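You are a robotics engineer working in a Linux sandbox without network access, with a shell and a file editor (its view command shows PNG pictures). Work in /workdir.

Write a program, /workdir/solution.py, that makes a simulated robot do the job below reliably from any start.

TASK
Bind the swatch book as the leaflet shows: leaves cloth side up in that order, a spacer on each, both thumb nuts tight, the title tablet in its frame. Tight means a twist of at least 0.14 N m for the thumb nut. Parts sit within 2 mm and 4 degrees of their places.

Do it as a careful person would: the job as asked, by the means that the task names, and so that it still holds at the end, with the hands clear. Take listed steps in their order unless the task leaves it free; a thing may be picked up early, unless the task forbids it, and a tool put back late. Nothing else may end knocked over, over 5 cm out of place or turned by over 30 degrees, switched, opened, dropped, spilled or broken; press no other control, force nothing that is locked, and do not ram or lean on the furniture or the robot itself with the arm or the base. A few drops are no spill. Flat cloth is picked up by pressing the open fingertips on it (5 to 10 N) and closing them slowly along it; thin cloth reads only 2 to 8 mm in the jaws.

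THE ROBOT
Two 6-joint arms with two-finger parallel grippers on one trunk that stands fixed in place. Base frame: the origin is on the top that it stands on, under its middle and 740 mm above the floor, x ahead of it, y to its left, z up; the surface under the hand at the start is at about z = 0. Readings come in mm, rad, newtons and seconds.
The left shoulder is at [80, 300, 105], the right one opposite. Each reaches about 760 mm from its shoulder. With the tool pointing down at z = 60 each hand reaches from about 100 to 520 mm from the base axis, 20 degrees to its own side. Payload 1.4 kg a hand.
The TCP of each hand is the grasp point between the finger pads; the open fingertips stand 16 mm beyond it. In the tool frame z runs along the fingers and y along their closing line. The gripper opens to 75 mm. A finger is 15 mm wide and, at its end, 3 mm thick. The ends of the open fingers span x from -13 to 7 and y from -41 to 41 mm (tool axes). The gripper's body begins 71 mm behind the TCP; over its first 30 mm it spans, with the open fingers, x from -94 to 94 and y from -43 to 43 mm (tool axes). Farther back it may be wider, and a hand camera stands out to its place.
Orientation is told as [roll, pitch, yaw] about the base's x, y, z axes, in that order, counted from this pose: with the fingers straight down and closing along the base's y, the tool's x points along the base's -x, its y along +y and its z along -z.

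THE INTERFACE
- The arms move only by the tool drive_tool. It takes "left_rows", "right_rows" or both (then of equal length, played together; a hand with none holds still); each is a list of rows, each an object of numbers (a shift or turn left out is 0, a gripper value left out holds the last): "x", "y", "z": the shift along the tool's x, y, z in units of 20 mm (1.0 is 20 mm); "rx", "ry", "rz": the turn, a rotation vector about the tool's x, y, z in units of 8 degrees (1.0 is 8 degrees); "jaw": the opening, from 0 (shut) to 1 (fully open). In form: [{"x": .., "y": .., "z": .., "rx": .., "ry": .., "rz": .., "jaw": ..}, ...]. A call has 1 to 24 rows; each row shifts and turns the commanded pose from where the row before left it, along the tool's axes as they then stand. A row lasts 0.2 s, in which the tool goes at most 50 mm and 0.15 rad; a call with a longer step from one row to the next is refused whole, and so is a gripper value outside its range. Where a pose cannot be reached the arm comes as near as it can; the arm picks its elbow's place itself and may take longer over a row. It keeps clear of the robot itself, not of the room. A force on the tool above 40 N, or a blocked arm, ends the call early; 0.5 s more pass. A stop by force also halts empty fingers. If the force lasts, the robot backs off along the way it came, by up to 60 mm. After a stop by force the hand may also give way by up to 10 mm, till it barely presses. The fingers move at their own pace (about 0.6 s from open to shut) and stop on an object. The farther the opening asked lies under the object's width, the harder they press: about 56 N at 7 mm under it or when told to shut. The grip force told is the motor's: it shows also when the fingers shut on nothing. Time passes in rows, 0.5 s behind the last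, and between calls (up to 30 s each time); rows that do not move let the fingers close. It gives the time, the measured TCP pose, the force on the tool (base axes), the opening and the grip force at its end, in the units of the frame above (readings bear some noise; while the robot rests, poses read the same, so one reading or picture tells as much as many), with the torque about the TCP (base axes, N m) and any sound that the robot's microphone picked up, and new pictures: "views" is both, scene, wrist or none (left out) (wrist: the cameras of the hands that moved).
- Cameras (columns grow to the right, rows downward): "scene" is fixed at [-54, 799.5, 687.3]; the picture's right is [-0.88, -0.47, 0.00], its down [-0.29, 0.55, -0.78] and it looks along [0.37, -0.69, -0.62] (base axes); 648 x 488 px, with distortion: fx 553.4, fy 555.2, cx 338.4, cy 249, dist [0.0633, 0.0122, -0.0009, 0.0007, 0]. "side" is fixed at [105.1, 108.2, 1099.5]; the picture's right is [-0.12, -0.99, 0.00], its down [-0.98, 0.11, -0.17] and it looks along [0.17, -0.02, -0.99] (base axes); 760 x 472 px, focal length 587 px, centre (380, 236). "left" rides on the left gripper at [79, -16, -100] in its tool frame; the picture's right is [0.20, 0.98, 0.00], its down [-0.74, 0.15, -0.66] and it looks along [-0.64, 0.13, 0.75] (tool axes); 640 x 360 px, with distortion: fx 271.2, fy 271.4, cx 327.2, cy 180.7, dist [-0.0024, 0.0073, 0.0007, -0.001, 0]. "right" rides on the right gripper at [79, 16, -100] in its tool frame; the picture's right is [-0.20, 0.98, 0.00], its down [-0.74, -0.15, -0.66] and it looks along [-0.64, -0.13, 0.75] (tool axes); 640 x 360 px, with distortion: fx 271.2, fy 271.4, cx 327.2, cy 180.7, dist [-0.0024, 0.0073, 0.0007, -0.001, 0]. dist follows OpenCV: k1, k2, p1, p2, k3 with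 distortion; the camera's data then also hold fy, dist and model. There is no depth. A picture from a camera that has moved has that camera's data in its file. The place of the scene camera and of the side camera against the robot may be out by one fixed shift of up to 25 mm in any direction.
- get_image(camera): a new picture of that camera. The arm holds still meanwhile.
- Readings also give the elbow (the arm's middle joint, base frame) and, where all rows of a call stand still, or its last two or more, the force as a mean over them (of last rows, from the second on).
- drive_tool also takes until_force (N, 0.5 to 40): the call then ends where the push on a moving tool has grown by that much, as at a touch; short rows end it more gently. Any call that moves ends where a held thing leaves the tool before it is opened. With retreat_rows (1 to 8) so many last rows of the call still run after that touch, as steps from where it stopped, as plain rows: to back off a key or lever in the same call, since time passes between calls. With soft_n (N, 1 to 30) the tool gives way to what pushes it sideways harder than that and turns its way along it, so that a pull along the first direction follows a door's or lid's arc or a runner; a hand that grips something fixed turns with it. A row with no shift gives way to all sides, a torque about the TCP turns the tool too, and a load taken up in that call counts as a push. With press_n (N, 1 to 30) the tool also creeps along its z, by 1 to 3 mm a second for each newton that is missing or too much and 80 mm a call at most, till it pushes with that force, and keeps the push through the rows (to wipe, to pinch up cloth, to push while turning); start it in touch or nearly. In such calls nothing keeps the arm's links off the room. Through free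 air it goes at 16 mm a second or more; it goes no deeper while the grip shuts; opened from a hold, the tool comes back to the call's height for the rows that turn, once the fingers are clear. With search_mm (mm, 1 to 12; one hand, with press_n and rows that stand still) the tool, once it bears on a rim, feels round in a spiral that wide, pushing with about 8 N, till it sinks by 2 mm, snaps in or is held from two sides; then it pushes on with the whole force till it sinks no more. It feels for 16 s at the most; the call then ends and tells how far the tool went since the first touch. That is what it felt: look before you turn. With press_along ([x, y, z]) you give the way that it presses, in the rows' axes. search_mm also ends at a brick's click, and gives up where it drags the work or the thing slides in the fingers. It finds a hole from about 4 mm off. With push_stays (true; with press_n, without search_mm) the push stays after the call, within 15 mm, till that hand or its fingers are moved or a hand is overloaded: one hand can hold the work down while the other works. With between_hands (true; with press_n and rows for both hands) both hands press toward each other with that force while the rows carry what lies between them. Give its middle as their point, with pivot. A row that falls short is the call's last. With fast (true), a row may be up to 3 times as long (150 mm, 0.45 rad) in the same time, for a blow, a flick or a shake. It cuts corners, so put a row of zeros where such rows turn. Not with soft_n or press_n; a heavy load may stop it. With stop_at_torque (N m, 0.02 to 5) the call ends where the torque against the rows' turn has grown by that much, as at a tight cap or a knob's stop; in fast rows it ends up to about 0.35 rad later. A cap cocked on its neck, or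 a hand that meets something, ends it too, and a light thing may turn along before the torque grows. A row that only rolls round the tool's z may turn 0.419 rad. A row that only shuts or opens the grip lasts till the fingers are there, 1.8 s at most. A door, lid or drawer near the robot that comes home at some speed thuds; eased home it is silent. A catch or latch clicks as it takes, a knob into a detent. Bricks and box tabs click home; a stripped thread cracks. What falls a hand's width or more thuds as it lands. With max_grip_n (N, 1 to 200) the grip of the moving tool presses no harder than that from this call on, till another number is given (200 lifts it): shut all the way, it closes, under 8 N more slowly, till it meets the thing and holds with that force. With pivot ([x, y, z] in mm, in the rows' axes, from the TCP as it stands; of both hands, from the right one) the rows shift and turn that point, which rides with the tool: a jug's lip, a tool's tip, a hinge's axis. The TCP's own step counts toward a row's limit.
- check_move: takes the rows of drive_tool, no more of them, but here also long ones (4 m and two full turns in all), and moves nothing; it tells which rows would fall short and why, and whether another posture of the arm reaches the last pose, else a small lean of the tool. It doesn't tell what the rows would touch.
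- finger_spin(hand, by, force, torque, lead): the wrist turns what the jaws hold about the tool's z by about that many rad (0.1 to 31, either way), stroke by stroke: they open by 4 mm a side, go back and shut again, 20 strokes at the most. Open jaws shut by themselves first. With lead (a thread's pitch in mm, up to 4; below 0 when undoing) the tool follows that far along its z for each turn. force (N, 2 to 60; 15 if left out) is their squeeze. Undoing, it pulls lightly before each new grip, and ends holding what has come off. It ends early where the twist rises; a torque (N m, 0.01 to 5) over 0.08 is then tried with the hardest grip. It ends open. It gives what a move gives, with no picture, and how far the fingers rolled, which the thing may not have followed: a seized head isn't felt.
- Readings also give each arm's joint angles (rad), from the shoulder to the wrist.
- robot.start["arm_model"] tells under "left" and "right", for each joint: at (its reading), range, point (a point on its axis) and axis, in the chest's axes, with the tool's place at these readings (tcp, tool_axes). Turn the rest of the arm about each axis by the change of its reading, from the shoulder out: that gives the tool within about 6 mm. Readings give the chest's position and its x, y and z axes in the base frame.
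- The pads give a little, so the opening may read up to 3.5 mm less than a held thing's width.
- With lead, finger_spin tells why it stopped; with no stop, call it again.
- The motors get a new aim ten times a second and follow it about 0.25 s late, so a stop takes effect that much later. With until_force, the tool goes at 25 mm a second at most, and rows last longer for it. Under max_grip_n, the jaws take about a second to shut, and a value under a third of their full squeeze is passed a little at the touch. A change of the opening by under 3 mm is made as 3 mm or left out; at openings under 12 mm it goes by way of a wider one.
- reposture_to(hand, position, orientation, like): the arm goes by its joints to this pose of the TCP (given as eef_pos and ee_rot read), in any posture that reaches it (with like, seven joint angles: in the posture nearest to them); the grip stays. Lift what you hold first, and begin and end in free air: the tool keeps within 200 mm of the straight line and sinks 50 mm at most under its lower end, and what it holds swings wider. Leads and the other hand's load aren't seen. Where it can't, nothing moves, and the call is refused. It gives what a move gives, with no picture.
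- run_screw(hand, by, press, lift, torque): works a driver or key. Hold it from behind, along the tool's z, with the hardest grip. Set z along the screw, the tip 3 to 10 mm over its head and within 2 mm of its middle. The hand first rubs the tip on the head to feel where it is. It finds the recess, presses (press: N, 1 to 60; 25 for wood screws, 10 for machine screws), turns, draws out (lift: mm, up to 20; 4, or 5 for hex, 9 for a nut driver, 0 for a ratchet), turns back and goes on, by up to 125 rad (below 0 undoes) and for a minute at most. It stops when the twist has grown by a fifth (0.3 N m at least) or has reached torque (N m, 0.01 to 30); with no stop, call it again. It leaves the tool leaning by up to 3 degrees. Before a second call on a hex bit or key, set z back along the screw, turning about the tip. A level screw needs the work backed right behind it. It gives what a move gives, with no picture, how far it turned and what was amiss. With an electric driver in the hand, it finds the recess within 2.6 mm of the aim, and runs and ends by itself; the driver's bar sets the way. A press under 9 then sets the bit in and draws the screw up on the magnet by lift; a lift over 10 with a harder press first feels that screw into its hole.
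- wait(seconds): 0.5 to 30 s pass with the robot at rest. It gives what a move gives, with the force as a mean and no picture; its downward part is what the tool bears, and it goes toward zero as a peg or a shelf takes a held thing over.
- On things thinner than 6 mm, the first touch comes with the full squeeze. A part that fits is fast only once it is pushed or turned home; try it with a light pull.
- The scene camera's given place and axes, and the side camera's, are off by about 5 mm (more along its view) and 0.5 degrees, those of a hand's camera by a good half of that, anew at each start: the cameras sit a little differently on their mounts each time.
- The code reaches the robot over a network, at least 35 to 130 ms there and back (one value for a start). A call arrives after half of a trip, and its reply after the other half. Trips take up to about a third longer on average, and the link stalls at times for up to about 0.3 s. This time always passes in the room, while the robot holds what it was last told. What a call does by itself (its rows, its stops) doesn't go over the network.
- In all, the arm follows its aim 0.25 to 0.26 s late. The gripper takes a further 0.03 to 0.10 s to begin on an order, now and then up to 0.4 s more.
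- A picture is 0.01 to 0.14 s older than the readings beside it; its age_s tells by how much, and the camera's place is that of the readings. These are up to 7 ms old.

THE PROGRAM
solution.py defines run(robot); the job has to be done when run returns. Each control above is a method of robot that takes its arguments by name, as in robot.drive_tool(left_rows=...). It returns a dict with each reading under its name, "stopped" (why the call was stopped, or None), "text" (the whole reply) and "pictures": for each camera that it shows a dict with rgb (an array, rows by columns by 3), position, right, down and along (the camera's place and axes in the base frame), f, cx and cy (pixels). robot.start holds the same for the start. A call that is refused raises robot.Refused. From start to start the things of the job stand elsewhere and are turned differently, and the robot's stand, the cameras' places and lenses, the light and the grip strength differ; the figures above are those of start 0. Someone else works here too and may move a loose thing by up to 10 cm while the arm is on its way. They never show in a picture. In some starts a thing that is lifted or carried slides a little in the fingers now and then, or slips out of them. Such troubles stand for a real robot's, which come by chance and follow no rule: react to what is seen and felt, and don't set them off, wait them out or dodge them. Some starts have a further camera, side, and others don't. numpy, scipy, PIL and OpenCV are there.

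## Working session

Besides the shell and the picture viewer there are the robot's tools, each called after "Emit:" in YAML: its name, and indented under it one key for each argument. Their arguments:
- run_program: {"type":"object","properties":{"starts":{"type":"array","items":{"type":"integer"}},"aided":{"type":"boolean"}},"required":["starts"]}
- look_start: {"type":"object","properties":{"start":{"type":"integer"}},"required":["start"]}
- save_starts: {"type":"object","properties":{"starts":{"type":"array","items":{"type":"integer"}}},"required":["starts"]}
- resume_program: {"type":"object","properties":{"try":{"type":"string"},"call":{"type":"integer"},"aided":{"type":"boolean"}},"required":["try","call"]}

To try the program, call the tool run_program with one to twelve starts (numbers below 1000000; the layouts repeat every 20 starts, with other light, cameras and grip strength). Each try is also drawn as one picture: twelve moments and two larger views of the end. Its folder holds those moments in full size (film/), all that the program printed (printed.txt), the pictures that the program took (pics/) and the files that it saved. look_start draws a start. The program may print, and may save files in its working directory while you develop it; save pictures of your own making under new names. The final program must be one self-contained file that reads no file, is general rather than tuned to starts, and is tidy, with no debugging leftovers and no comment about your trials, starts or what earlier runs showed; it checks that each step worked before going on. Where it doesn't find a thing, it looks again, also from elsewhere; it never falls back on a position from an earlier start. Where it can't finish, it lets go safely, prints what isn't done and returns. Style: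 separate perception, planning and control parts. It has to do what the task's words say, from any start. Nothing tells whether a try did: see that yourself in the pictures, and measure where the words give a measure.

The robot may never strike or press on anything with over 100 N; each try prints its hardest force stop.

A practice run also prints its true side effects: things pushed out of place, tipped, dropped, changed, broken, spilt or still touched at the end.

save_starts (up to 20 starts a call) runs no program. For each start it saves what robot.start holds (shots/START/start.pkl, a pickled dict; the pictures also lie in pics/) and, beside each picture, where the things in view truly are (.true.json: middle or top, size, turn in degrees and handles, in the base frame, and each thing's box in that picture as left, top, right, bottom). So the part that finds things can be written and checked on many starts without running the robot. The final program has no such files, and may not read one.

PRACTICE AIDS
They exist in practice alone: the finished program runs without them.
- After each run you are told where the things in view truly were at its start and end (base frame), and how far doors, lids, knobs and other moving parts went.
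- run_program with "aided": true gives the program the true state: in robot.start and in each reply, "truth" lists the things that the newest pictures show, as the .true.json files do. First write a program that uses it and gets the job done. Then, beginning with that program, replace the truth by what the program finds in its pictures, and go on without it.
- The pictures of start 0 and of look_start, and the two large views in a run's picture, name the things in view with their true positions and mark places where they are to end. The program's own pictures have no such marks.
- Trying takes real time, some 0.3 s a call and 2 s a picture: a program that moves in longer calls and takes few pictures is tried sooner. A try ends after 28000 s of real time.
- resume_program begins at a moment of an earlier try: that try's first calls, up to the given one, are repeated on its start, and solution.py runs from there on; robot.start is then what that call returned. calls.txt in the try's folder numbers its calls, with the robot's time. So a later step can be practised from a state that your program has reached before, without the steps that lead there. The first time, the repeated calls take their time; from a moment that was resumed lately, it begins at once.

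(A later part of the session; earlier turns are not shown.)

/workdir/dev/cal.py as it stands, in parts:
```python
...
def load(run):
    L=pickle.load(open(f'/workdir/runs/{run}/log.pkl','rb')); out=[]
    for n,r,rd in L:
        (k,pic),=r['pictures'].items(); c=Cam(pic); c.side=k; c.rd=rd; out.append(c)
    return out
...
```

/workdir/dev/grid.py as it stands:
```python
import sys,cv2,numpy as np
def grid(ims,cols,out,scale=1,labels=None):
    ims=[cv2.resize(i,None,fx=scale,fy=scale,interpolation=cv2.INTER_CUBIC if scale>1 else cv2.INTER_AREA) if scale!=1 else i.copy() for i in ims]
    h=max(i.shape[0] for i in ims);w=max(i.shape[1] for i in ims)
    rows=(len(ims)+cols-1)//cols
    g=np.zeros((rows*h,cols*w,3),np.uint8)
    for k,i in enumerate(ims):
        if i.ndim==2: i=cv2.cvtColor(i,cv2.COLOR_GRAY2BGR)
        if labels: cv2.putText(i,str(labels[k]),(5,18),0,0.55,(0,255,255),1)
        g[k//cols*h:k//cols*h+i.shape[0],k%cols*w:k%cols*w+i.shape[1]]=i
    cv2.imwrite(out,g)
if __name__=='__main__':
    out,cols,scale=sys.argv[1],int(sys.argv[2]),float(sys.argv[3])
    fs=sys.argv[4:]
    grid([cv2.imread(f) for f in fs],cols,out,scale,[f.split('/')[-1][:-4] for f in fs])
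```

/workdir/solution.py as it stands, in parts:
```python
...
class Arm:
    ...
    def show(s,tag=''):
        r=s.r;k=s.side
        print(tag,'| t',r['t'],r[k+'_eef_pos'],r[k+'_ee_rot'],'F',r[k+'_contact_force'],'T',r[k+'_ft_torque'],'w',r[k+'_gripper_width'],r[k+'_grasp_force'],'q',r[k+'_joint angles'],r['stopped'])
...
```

View /workdir/v/a.png

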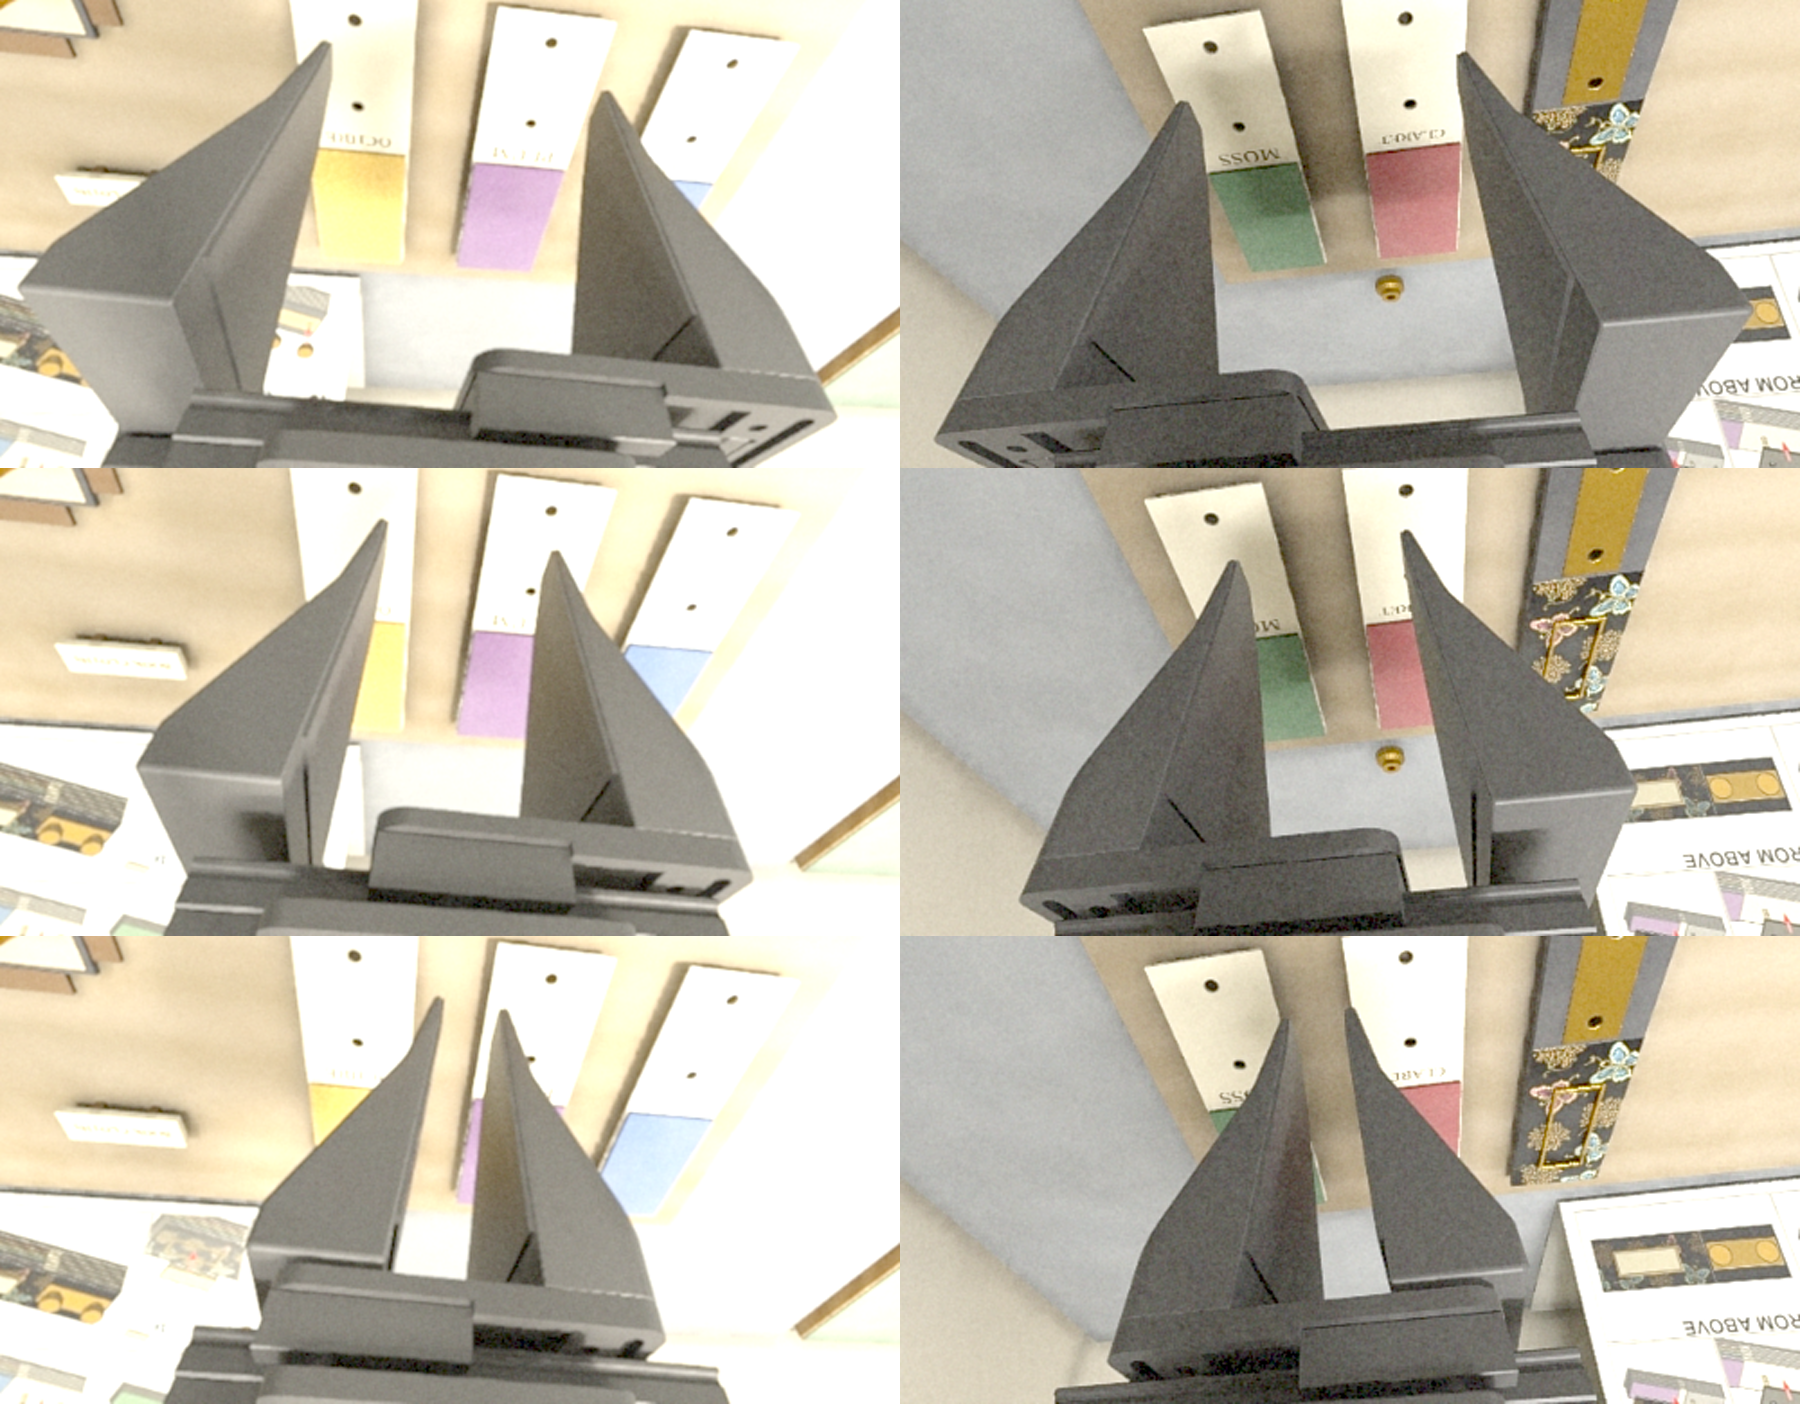

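```bash
mkdir -p /workdir/src && cd /workdir/src && cat > 0_geometry.py <<'E'
"""Binds the swatch book: leaves and spacers in the leaflet's order, front cover, thumb nuts, title tablet.

Perception fits edge models of the parts to the pictures of the hand cameras; every fit also tells where the
camera truly is, which calibrates the arms. Planning chooses grips, views and hand-over spots. Control moves
the arms and checks each step. Lengths are in mm and angles in rad; poses are 4 x 4 matrices.
"""
import itertools

import cv2
import numpy as np
from scipy.ndimage import gaussian_filter1d
from scipy.spatial import ConvexHull
from scipy.spatial.transform import Rotation


class Trouble(Exception):
    """A step did not work."""


# ======================================================================================================
# Geometry
# ======================================================================================================

DEG = np.pi / 180
UP = np.array([0.0, 0.0, 1.0])
FINGERS_DOWN = np.diag([-1.0, 1.0, -1.0])


def pose(rotation=np.eye(3), position=(0, 0, 0)):
    matrix = np.eye(4)
    matrix[:3, :3], matrix[:3, 3] = rotation, position
    return matrix


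def turn(vector):
    return cv2.Rodrigues(np.array(vector, float))[0]


def turn_vector(rotation):
    return Rotation.from_matrix(rotation).as_rotvec()


def flat(x=0.0, y=0.0, z=0.0, yaw=0.0):
    """The pose of something that lies level."""
    return pose(turn(UP * yaw), (x, y, z))


def tool_pose(position, yaw, lean=0.0):
    """Fingers down, the camera looking along yaw; lean swings the fingertips that way."""
    return pose(turn(UP * yaw) @ turn([0, -lean, 0]) @ FINGERS_DOWN, position)


def inverse(frame):
    return pose(frame[:3, :3].T, -frame[:3, :3].T @ frame[:3, 3])


def carry(frame, points):
    return np.asarray(points, float) @ frame[:3, :3].T + frame[:3, 3]


def shifted(frame, shift):
    return pose(frame[:3, :3], frame[:3, 3] + shift)


def nudged(frame, twist):
    """The frame shifted by twist[:3] and turned about its own origin by twist[3:], both in outer axes."""
    return pose(turn(twist[3:]) @ frame[:3, :3], frame[:3, 3] + twist[:3])


def twist_between(start, end):
    return np.r_[end[:3, 3] - start[:3, 3], turn_vector(end[:3, :3] @ start[:3, :3].T)]


def heading(frame):
    return np.arctan2(frame[1, 0], frame[0, 0])


def wrapped(angle):
    return (angle + np.pi) % (2 * np.pi) - np.pi


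def length(vectors):
    return np.linalg.norm(vectors, axis=-1)


def unit(vectors):
    return vectors / np.maximum(length(vectors), 1e-9)[..., None]


def spread(frame, shifts, degrees):
    """The covariance, in outer axes, of a twist with these deviations along the frame's own axes."""
    axes = np.kron(np.eye(2), frame[:3, :3])
    return axes @ np.diag(np.r_[shifts, np.multiply(degrees, DEG)] ** 2) @ axes.T
E
cat > 1_shapes.py <<'E'


# ======================================================================================================
# Perception: what the things look like
# ======================================================================================================

# Typical RGB values of upward faces; only their ratios are used.
COLOURS = {
    "table": (105, 104, 100), "board": (140, 110, 74), "block": (96, 66, 42), "card": (215, 200, 155),
    "lining": (205, 175, 120), "spacer": (118, 108, 92), "cover": (38, 33, 28), "spine": (58, 55, 54),
    "brass": (125, 82, 14), "hole": (30, 24, 16), "finger": (26, 23, 20),
    "red": (135, 48, 45), "yellow": (175, 125, 38), "green": (45, 75, 38), "blue": (55, 80, 115),
    "purple": (100, 55, 100),
}
CLOTHS = ("red", "yellow", "green", "blue", "purple")

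BOARD_TOP = 6.0
RISER_TOP = 14.0
BOARD_X, BOARD_Y = (-393.5, 506.5), (-125.0, 205.0)  # in the book's frame
POSTS = (-24.0, 24.0)  # along the book, whose origin lies midway between them
POST_TOP = 44.0  # over the back cover's underside
FRAME_MIDDLE = 100.0
NUT_HEIGHT = 14.0
FINGERTIP = 16.0  # beyond the TCP


def ring(x, y, z, radius, count=16):
    angles = np.arange(count) * 2 * np.pi / count
    return np.c_[x + radius * np.cos(angles), y + radius * np.sin(angles), np.full(count, z)]


def closed(points):
    return np.stack([points, np.roll(points, -1, axis=0)], axis=1)


class Solid:
    """A convex piece of one colour. It hides what is behind it and, if sharp, offers its edges."""

    def __init__(self, corners, colour, sharp=True):
        self.corners, self.colour, self.sharp = np.array(corners, float), colour, sharp
        self.planes = np.unique(ConvexHull(self.corners).equations.round(6), axis=0)
        on_plane = np.abs(self.corners @ self.planes[:, :3].T + self.planes[:, 3]) < 1e-3
        pairs = [pair for pair in itertools.combinations(range(len(self.corners)), 2)
                 if (on_plane[pair[0]] & on_plane[pair[1]]).sum() == 2]
        self.segments = self.corners[np.array(pairs)]

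    def edges(self, eye):
        return self.segments


class Cylinder(Solid):
    def __init__(self, x, radius, heights, colour):
        self.middle, self.radius, self.heights = np.array([x, 0.0, 0.0]), radius, heights
        self.rims = [ring(x, 0, z, radius, 24) for z in heights]
        super().__init__(np.vstack(self.rims), colour)

    def edges(self, eye):
        towards = (eye - self.middle)[:2]
        aside = np.arccos(min(1.0, self.radius / length(towards)))
        angles = np.arctan2(towards[1], towards[0]) + np.array([aside, -aside])
        flanks = [[self.middle + (self.radius * np.cos(a), self.radius * np.sin(a), z) for z in self.heights]
                  for a in angles]
        return np.vstack([flanks] + [closed(rim) for rim in self.rims])


def box(xs, ys, zs, colour, sharp=True):
    """A half width may stand for ys."""
    ys = (-ys, ys) if np.isscalar(ys) else ys
    return Solid(list(itertools.product(xs, ys, zs)), colour, sharp)


def holes(top):
    return [Cylinder(x, 3.5, (top - 0.1, top + 0.02), "hole") for x in POSTS]


def board_shape():
    shape = [box(BOARD_X, BOARD_Y, (0, BOARD_TOP), "board")]
    shape += [box(xs, ys, (BOARD_TOP, 9.0), "block")
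              for xs in ((-23.0, 17.1), (97.4, 137.3)) for ys in ((28.5, 40.7), (-40.7, -28.5))]
    return shape + [box(xs, 20.0, (BOARD_TOP, 9.0), "block") for xs in ((-50.9, -38.6), (156.6, 169.0))]


def back_cover_shape():
    return [box((-38, 156), 28, (0, 4), "cover"), box((-34.5, 152.7), 25.3, (4, 4.2), "lining"),
            *[Cylinder(x, 2.9, (4, POST_TOP - 0.7), "brass") for x in POSTS]]


def leaf_shape(cloth):
    return [box((-38, 152), 27, (0, 3), "card"), box((53.5, 151.5), 26.5, (3, 6), cloth), *holes(3)]


def spacer_shape():
    return [box((-38, 38), 27, (0, 3), "spacer"), *holes(3)]


def front_cover_shape():
    bars = [((-35, 35), (12, 14)), ((-35, 35), (-14, -12)), ((-35, -33), (-12, 12)), ((33, 35), (-12, 12))]
    return [box((-38, 45), 28, (0, 4), "spine"), box((45, 156), 28, (0, 4), "cover"),
            box((-35.5, 35.5), 13.8, (4, 4.5), "brass"), *holes(4.5),
            *[box(np.add(xs, FRAME_MIDDLE), ys, (4, 7), "brass") for xs, ys in bars]]


def tablet_shape():
    return [box((-32, 32), 11, (0, 5), "card")]


def nut_shape():
    return [Cylinder(0, 7.0, (0, 6), "brass"), Cylinder(0, 11.0, (6, NUT_HEIGHT), "brass")]


# Corners of the finger on the tool's +y side with the jaws shut: its tip, and the part above its knee.
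FINGER_PIECES = (
    ((7, 0, 16), (7, 2.3, 16), (-3, 0, 16), (-3, 2.3, 16), (7, 1, -11), (7, 7.5, -11), (-26, 1, -11),
     (-26, 3.3, -11)),
    ((7, 1, -11), (7, 7.5, -11), (-26, 1, -11), (-26, 3.3, -11), (7, 2.5, -48), (7, 24.5, -48),
     (-57, 2.5, -48), (-57, 5, -48)),
)


def hand_shape(opening):
    shape = []
    for side in (1, -1):
        shape += [Solid((np.array(piece) + (0, opening / 2, 0)) * (1, side, 1), "finger") for piece in FINGER_PIECES]
        shape.append(box((-57, 9), side * (opening / 2 + np.array([2, 27])), (-72, -48), "finger", sharp=False))
    return shape + [box((-50, 12), 42, (-90, -56), "finger", sharp=False)]


class Body:
    """A rigid thing. slack holds how far it may be from its pose: mm along, and degrees about, its own axes."""

    def __init__(self, name, shape, place, slack=None):
        self.name, self.shape, self.pose, self.slack = name, shape, place, slack
        self.held = False

    @property
    def position(self):
        return self.pose[:3, 3]

    def corners(self):
        return carry(self.pose, np.vstack([solid.corners for solid in self.shape]))
E
cat > 2_edges.py <<'E'


# ======================================================================================================
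# Perception: fitting bodies and the camera to the edges in a picture
# ======================================================================================================

# Relative changes of R, G and B as brightness and two hues; shadows hardly change the hues.
OPPONENT = np.array([[1 / 3, 1 / 3, 1 / 3], [0.9, 0.0, -0.9], [-0.5, 1.0, -0.5]])
SIDE_LIGHT = (0.4, 0.9)  # how bright an upright face is in the shade and in the light


class Picture:
    """A hand camera's picture. Its pose has x to the right, y down and z along the view."""

    def __init__(self, data, place):
        self.rgb = data["rgb"].astype(np.float32)
        self.focal = np.array([data["f"], data.get("fy", data["f"])])
        self.centre = np.array([data["cx"], data["cy"]])
        self.distortion = np.array(data.get("dist", np.zeros(5)), float)
        self.pose = place
        self.covered = np.zeros(self.rgb.shape[:2], np.uint8)

    @property
    def eye(self):
        return self.pose[:3, 3]

    def project(self, points):
        """Pixels of points; those behind the camera or far aside land outside the picture."""
        local = (points - self.eye) @ self.pose[:3, :3]
        depth = np.maximum(local[..., 2], 1e-3)
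        x, y = np.clip(local[..., 0] / depth, -2, 2), np.clip(local[..., 1] / depth, -2, 2)
        k1, k2, p1, p2, k3 = self.distortion
        r2 = x * x + y * y
        gain = 1 + r2 * (k1 + r2 * (k2 + r2 * k3))
        bent = [x * gain + 2 * p1 * x * y + p2 * (r2 + 2 * x * x), y * gain + p1 * (r2 + 2 * y * y) + 2 * p2 * x * y]
        return np.stack(bent, axis=-1) * self.focal + self.centre

    def cover(self, body, margin):
        """Marks the pixels that a body, the hand, takes up."""
        self.covered[:] = 0
        for solid in body.shape:
            outline = cv2.convexHull(self.project(carry(body.pose, solid.corners)).round().astype(np.int32))
            cv2.fillConvexPoly(self.covered, outline, 1)
        self.covered = cv2.dilate(self.covered, np.ones((2 * margin + 1,) * 2, np.uint8))

    def shows(self, pixels, border=3):
        size = np.array(self.covered.shape[::-1])
        inside = np.all((pixels >= border) & (pixels <= size - 1 - border), axis=-1)
        nearest = np.clip(pixels, 0, size - 1).astype(int)
        return inside & (self.covered[nearest[..., 1], nearest[..., 0]] == 0)

    def colours(self, pixels):
        """Colours at a two-dimensional array of pixels."""
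        pixels = pixels.astype(np.float32)
        return cv2.remap(self.rgb, pixels[..., 0], pixels[..., 1], cv2.INTER_LINEAR, borderMode=cv2.BORDER_REPLICATE)


def cast_rays(bodies, eye, targets):
    """What the rays through the targets meet: the share of the way to it, its colour, and if that face is upright."""
    rays = targets - eye
    way = np.full(len(rays), np.inf)
    colour = np.tile(np.array(COLOURS["table"], float), (len(rays), 1))
    upright = np.zeros(len(rays), bool)
    for body in bodies:
        local_eye, local_rays = carry(inverse(body.pose), eye), rays @ body.pose[:3, :3]
        for solid in body.shape:
            normals = solid.planes[:, :3]
            speed = local_rays @ normals.T
            crossing = -(normals @ local_eye + solid.planes[:, 3]) / np.where(speed == 0, 1e-12, speed)
            entries = np.where(speed < 0, crossing, -np.inf)
            entry, leave = entries.max(axis=1), np.where(speed >= 0, crossing, np.inf).min(axis=1)
            hit = (entry > 0) & (entry < leave) & (entry < way)
            way[hit], colour[hit] = entry[hit], COLOURS[solid.colour]
            upright[hit] = (normals @ body.pose[2, :3])[entries[hit].argmax(axis=1)] < 0.5
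    return way, colour, upright


def edge_points(picture, body, spacing, farthest):
    """Points on a body's edges, about spacing pixels apart, and the edges' directions there."""
    eye = carry(inverse(body.pose), picture.eye)
    segments = carry(body.pose, np.vstack([solid.edges(eye) for solid in body.shape if solid.sharp]))
    spans = segments[:, 1] - segments[:, 0]
    sizes = length(spans)
    counts = np.where(sizes < 4, 1, sizes - 2).astype(int) * (sizes > 0.7)
    index = np.repeat(np.arange(len(segments)), counts)
    along = np.arange(len(index)) - np.repeat(np.cumsum(counts) - counts / 2 - 0.5, counts)
    directions = unit(spans)[index]
    points = segments.mean(axis=1)[index] + along[:, None] * directions
    pixels = picture.project(points)
    steps = np.minimum(length(np.diff(pixels, axis=0, prepend=pixels[:1])), spacing)
    keep = np.diff(np.cumsum(steps) // spacing, prepend=-1) > 0
    keep &= picture.shows(pixels) & (length(points - picture.eye) < farthest)
    return points[keep], directions[keep]


class Outline:
    """Visible points on the edges of some bodies, with the colour step that each should show."""

    def __init__(self, picture, bodies, scene, spacing=5, farthest=600):
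        self.picture = picture
        found = [edge_points(picture, body, spacing, farthest) for body in bodies]
        owner = np.concatenate([np.full(len(points), k) for k, (points, _) in enumerate(found)])
        points, directions = (np.vstack(column) for column in zip(*found))
        distance = length(points - picture.eye)
        aside = unit(np.cross(points - picture.eye, directions)) * (0.8 * distance / picture.focal[0])[:, None]
        way, colour, upright = (value.reshape(3, len(points), *value.shape[1:]) for value in
                                cast_rays(scene, picture.eye, np.vstack([points, points + aside, points - aside])))
        steps = []
        for light in SIDE_LIGHT:
            _, ahead, behind = colour * np.where(upright, light, 1.0)[..., None]
            steps.append((ahead - behind) / ((ahead + behind) / 2 + 8) @ OPPONENT.T)
        steps = np.stack(steps, axis=1)
        keep = ((1 - way[0]) * distance < 0.15) & (length(steps).max(axis=1) > 0.12)
        self.points, self.owner, self.steps = points[keep], owner[keep], steps[keep]
        self.pixels = picture.project(self.points)
        slopes = np.stack([picture.project(self.points + 0.01 * axis) - self.pixels for axis in np.eye(3)], 1) / 0.01
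        self.tangents = unit(np.einsum("nij,ni->nj", slopes, directions[keep]))
        self.normals = self.tangents[:, ::-1] * (-1, 1)
        self.normals *= np.sign(np.einsum("nij,ni,nj->n", slopes, aside[keep], self.normals))[:, None]
        self.gains = np.einsum("nij,nj->ni", slopes, self.normals)

    def motion(self, origin):
        """How far each point moves across its edge, in pixels, for a twist about origin."""
        return np.hstack([self.gains, np.cross(self.points - origin, self.gains)])

    def evidence(self, reach, step):
        """Offsets across the edges, and how much of the expected colour step is seen at each."""
        offsets = np.arange(-reach - 3, reach + 3 + step / 2, step)
        line = self.pixels[:, None] + offsets[:, None] * self.normals[:, None]
        profile = np.mean([self.picture.colours(line + k * self.tangents[:, None]) for k in (-2, -1, 0, 1, 2)], axis=0)
        slope = gaussian_filter1d(profile, 0.7 / step, axis=1, order=1) / step
        seen = slope / (gaussian_filter1d(profile, 3 / step, axis=1) + 8) @ OPPONENT.T / 0.36
        sizes = np.maximum(length(self.steps), 0.25)
        share = (np.einsum("nsc,nhc->nsh", seen, unit(self.steps)) / np.minimum(sizes, 0.8)[:, None]).max(axis=2)
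        keep = np.abs(offsets) <= reach + 1e-6
        return offsets[keep], (share * self.picture.shows(line, border=1))[:, keep]

    def matches(self, reach):
        """The offset of the nearest good edge at each point, and whether there is one."""
        offsets, share = self.evidence(reach, 0.5)
        peaks = (share[:, 1:-1] >= share[:, :-2]) & (share[:, 1:-1] > share[:, 2:])
        merit = peaks * np.minimum(share[:, 1:-1], 1) * np.exp(-0.5 * (offsets[1:-1] / (0.6 * reach)) ** 2)
        best, rows = merit.argmax(axis=1) + 1, np.arange(len(share))
        before, peak, after = share[rows, best - 1], share[rows, best], share[rows, best + 1]
        offset = offsets[best] + 0.25 * (before - after) / np.minimum(before - 2 * peak + after, -1e-6)
        found = (peak > 0.25) & peaks[rows, best - 1]
        return np.where(found, offset, 0.0), found


def search_twist(outline, motion, covariance, rng):
    """The twist that lays the outline on the most edges, by drawing ever closer samples from the prior."""
    width = np.percentile(np.sqrt(np.einsum("ni,ij,nj->n", motion, covariance, motion)), 75)
    reach = int(np.clip(3 * width + 2, 4, 45))
    _, share = outline.evidence(reach, 1.0)
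    share = np.pad(np.clip(2 * share - 0.2, 0, 1), ((0, 0), (1, 1)))
    rows, information = np.arange(len(share)), np.linalg.inv(covariance)
    mean, scatter = np.zeros(6), covariance * 1.5
    for blur in np.geomspace(max(width / 3, 0.8), 0.6, int(5 + min(width, 7))):
        smooth = gaussian_filter1d(share, blur, axis=1, mode="constant") * np.sqrt(blur)
        twists = mean + rng.standard_normal((1500, 6)) @ np.linalg.cholesky(scatter + 1e-5 * covariance).T
        columns = np.clip((twists @ motion.T + reach + 1.5).astype(int), 0, share.shape[1] - 1)
        score = smooth[rows, columns].sum(axis=1) - 0.4 * np.einsum("ki,ij,kj->k", twists, information, twists)
        best = twists[np.argsort(-score)[:40]]
        mean, scatter = best.mean(axis=0), np.cov(best.T) * 1.6
    return mean


class Fit:
    """Moves a picture's camera and the bodies with slack till their edges agree with the picture."""

    def __init__(self, picture, covariance, bodies, scene=None):
        self.picture, self.bodies, self.scene = picture, bodies, scene or bodies
        self.rng = np.random.default_rng(0)
        self.camera_prior = picture.pose, covariance
        self.priors = {body: (self.own_pose(body), spread(body.pose, *body.slack)) for body in bodies if body.slack}
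        self.covariance = covariance
        self.support, self.count = {}, {}

    def own_pose(self, body):
        """A held body's prior rides with the camera."""
        return inverse(self.picture.pose) @ body.pose if body.held else body.pose

    def prior_pose(self, body):
        return self.picture.pose @ self.priors[body][0] if body.held else self.priors[body][0]

    def move_camera(self, twist):
        before = self.picture.pose
        self.picture.pose = nudged(before, twist)
        for body in self.scene:
            if body.held:
                body.pose = self.picture.pose @ inverse(before) @ body.pose

    def search_camera(self, landmarks, scale=1.0):
        outline = Outline(self.picture, landmarks, self.scene, spacing=8)
        if len(outline.points) >= 15:
            motion = -outline.motion(self.picture.eye)
            self.move_camera(search_twist(outline, motion, self.camera_prior[1] * scale ** 2, self.rng))

    def search_body(self, body, scale=1.0):
        outline = Outline(self.picture, [body], self.scene)
        if len(outline.points) >= 8:
            motion = outline.motion(body.position)
            body.pose = nudged(body.pose, search_twist(outline, motion, self.priors[body][1] * scale ** 2, self.rng))

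    def refine(self, reaches=(3.0, 2.0, 2.0)):
        """Robust Gauss-Newton steps on all poses together. Notes the share of each body's edges that was seen."""
        free = list(self.priors)
        held = np.array([body.held for body in self.bodies])
        prior = np.zeros((6 + 6 * len(free),) * 2)
        for k, covariance in enumerate([self.camera_prior[1]] + [self.priors[body][1] for body in free]):
            prior[6 * k:6 * k + 6, 6 * k:6 * k + 6] = np.linalg.inv(covariance)
        self.support, self.count = dict.fromkeys(self.bodies, 0.0), dict.fromkeys(self.bodies, 0)
        for reach in reaches:
            outline = Outline(self.picture, self.bodies, self.scene)
            if len(outline.points) == 0:
                return
            offset, found = outline.matches(reach)
            owned = {body: outline.owner == k for k, body in enumerate(self.bodies)}
            motion = np.hstack([-outline.motion(self.picture.eye) * ~held[outline.owner, None]]
                               + [outline.motion(body.position) * owned[body][:, None] for body in free])
            pull = prior @ np.concatenate([twist_between(self.picture.pose, self.camera_prior[0])]
                                          + [twist_between(body.pose, self.prior_pose(body)) for body in free])
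            step = np.zeros(len(prior))
            for scale in (1.5, 0.8, 0.5, 0.5):
                weight = found / (1 + ((offset - motion @ step) / scale) ** 2) / 0.8 ** 2
                information = motion.T @ (motion * weight[:, None]) + prior
                step = np.linalg.solve(information, motion.T @ (weight * offset) + pull)
            self.move_camera(step[:6])
            for k, body in enumerate(free, start=1):
                body.pose = nudged(body.pose, step[6 * k:6 * k + 6])
            agrees = found & (np.abs(offset - motion @ step) < 1.0)
            self.count = {body: int(mine.sum()) for body, mine in owned.items()}
            self.support = {body: agrees[mine].sum() / max(mine.sum(), 1) for body, mine in owned.items()}
            self.covariance = np.linalg.inv(information)[:6, :6]
E
cat > /workdir/build.py <<'E'
import glob,sys
src=''.join(open(f).read() for f in sorted(glob.glob('/workdir/src/[0-9]*.py')))
open('/workdir/dev/sol.py','w').write(src)
if len(sys.argv)>1:
    extra='' if sys.argv[1]=='final' else ''.join('\n\n'+open(f).read() for f in sys.argv[1:])
    open('/workdir/solution.py','w').write(src+extra)
E
cd /workdir && python build.py && cat > dev/util.py <<'E'
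import sys; sys.path.insert(0,'/workdir/dev')
from sol import *
from grid import grid
import pickle, time
np.set_printoptions(precision=2,suppress=True,linewidth=200)
def read_pose(rd,s): return pose(Rotation.from_euler('xyz',rd[s+'_ee_rot']).as_matrix()@FINGERS_DOWN,rd[s+'_eef_pos'])
def data_pose(d):
    u,_,vt=np.linalg.svd(np.stack([d['right'],d['down'],d['along']],1));return pose(u@vt,d['position'])
def overlay(pic,bodies,scene=None,k=2,gamma=0.7):
    im=np.clip((pic.rgb[...,::-1]/255)**gamma*255,0,255).astype(np.uint8)
    im=cv2.resize(im,None,fx=k,fy=k,interpolation=cv2.INTER_CUBIC)
    cs,_=cv2.findContours(cv2.resize(pic.covered,None,fx=k,fy=k,interpolation=cv2.INTER_NEAREST),cv2.RETR_LIST,cv2.CHAIN_APPROX_NONE)
    cv2.drawContours(im,cs,-1,(255,150,0),1)
    o=Outline(pic,bodies,scene or bodies)
    if len(o.points):
        off,f=o.matches(2.0)
        for p,a,b in zip(o.pixels,off,f):
            cv2.circle(im,tuple(np.round(((p+.5)*k-.5)*16).astype(int)),16 if k<3 else 24,(0,255,0) if b and abs(a)<1 else (0,255,255) if b else (0,0,255),-1,cv2.LINE_AA,4)
    return im
def scene_of(by):
    book=flat(330,by+56.5,0,-90*DEG)
    S=((1,1,.15),(.15,.15,.5))
    B=[Body('board',board_shape(),book),Body('back',back_cover_shape(),shifted(book,UP*6),((.4,.4,.05),(.05,.05,.2)))]
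    for c,dy in dict(yellow=215,purple=305,blue=395,red=-305,green=-395).items(): B.append(Body(c,leaf_shape(c),flat(353,by+dy,14),S))
    B.append(Body('front',front_cover_shape(),flat(353,by-215,14),S))
    for dy in (160,270,380,-270,-380): B.append(Body('spacer',spacer_shape(),flat(255,by+dy,14,-90*DEG),S))
    B.append(Body('tablet',tablet_shape(),flat(455,by+80,14,-90*DEG),S))
    return B
E
cat > dev/u1.py <<'E'
from util import *
C,G=pickle.load(open('/workdir/dev/C1.pkl','rb'))
ims=[]
for i in (18,19,24,29,38,43):
    c=C[i];s=c.side
    pic=Picture(dict(rgb=c.rgb,f=c.f[0],fy=c.f[1],cx=c.c[0],cy=c.c[1],dist=c.d),pose(c.R,c.p))
    mount=inverse(read_pose(c.rd,s))@pose(c.R0,c.p0)
    hand=Body('hand',hand_shape(75),pic.pose@inverse(mount));hand.held=True
    pic.cover(hand,4)
    B=scene_of(90);t=time.time()
    p0=pic.pose;pic.pose=nudged(p0,np.r_[2,-2,2,.01,.01,-.01])
    f=Fit(pic,spread(pic.pose,(2,2,2),(1,1,1)),B);f.search_camera(B);f.refine()
    print(i,round(time.time()-t,2),twist_between(p0,pic.pose)*[1,1,1,57,57,57],{b.name:(f.count[b],round(float(f.support[b]),2)) for b in B if f.count[b]>10})
    ims.append(overlay(pic,B,k=1.5))
grid(ims,2,'/workdir/v/a.png')
E
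cd dev && python u1.py
```

```text
18 0.21 [ 0.63 -0.48  0.67  0.21  0.09 -0.06] {'board': (240, 0.94), 'back': (294, 0.84), 'tablet': (107, 1.0)}
19 0.22 [ 0.36 -0.42  0.48  0.16  0.04 -0.05] {'board': (280, 0.94), 'back': (291, 0.82), 'tablet': (90, 0.93)}
24 0.26 [ 0.05 -0.5   0.45  0.12  0.05  0.04] {'board': (252, 0.88), 'back': (356, 0.9), 'yellow': (123, 0.8), 'red': (22, 0.91), 'green': (31, 0.81), 'front': (13, 0.85), 'spacer': (12, 0.75), 'tablet': (40, 1.0)}
29 0.12 [ 1.07 -0.36  0.62 -0.01  0.27 -0.1 ] {'board': (108, 0.98), 'yellow': (131, 0.75), 'tablet': (113, 0.67)}
38 0.25 [ 0.22  1.28  1.13 -0.04  0.23  0.  ] {'board': (81, 0.99), 'red': (201, 0.69), 'green': (186, 0.65), 'front': (375, 0.56)}
43 0.17 [ 0.71  0.01  0.42 -0.07  0.13  0.02] {'board': (250, 0.87), 'back': (251, 0.82)}
```

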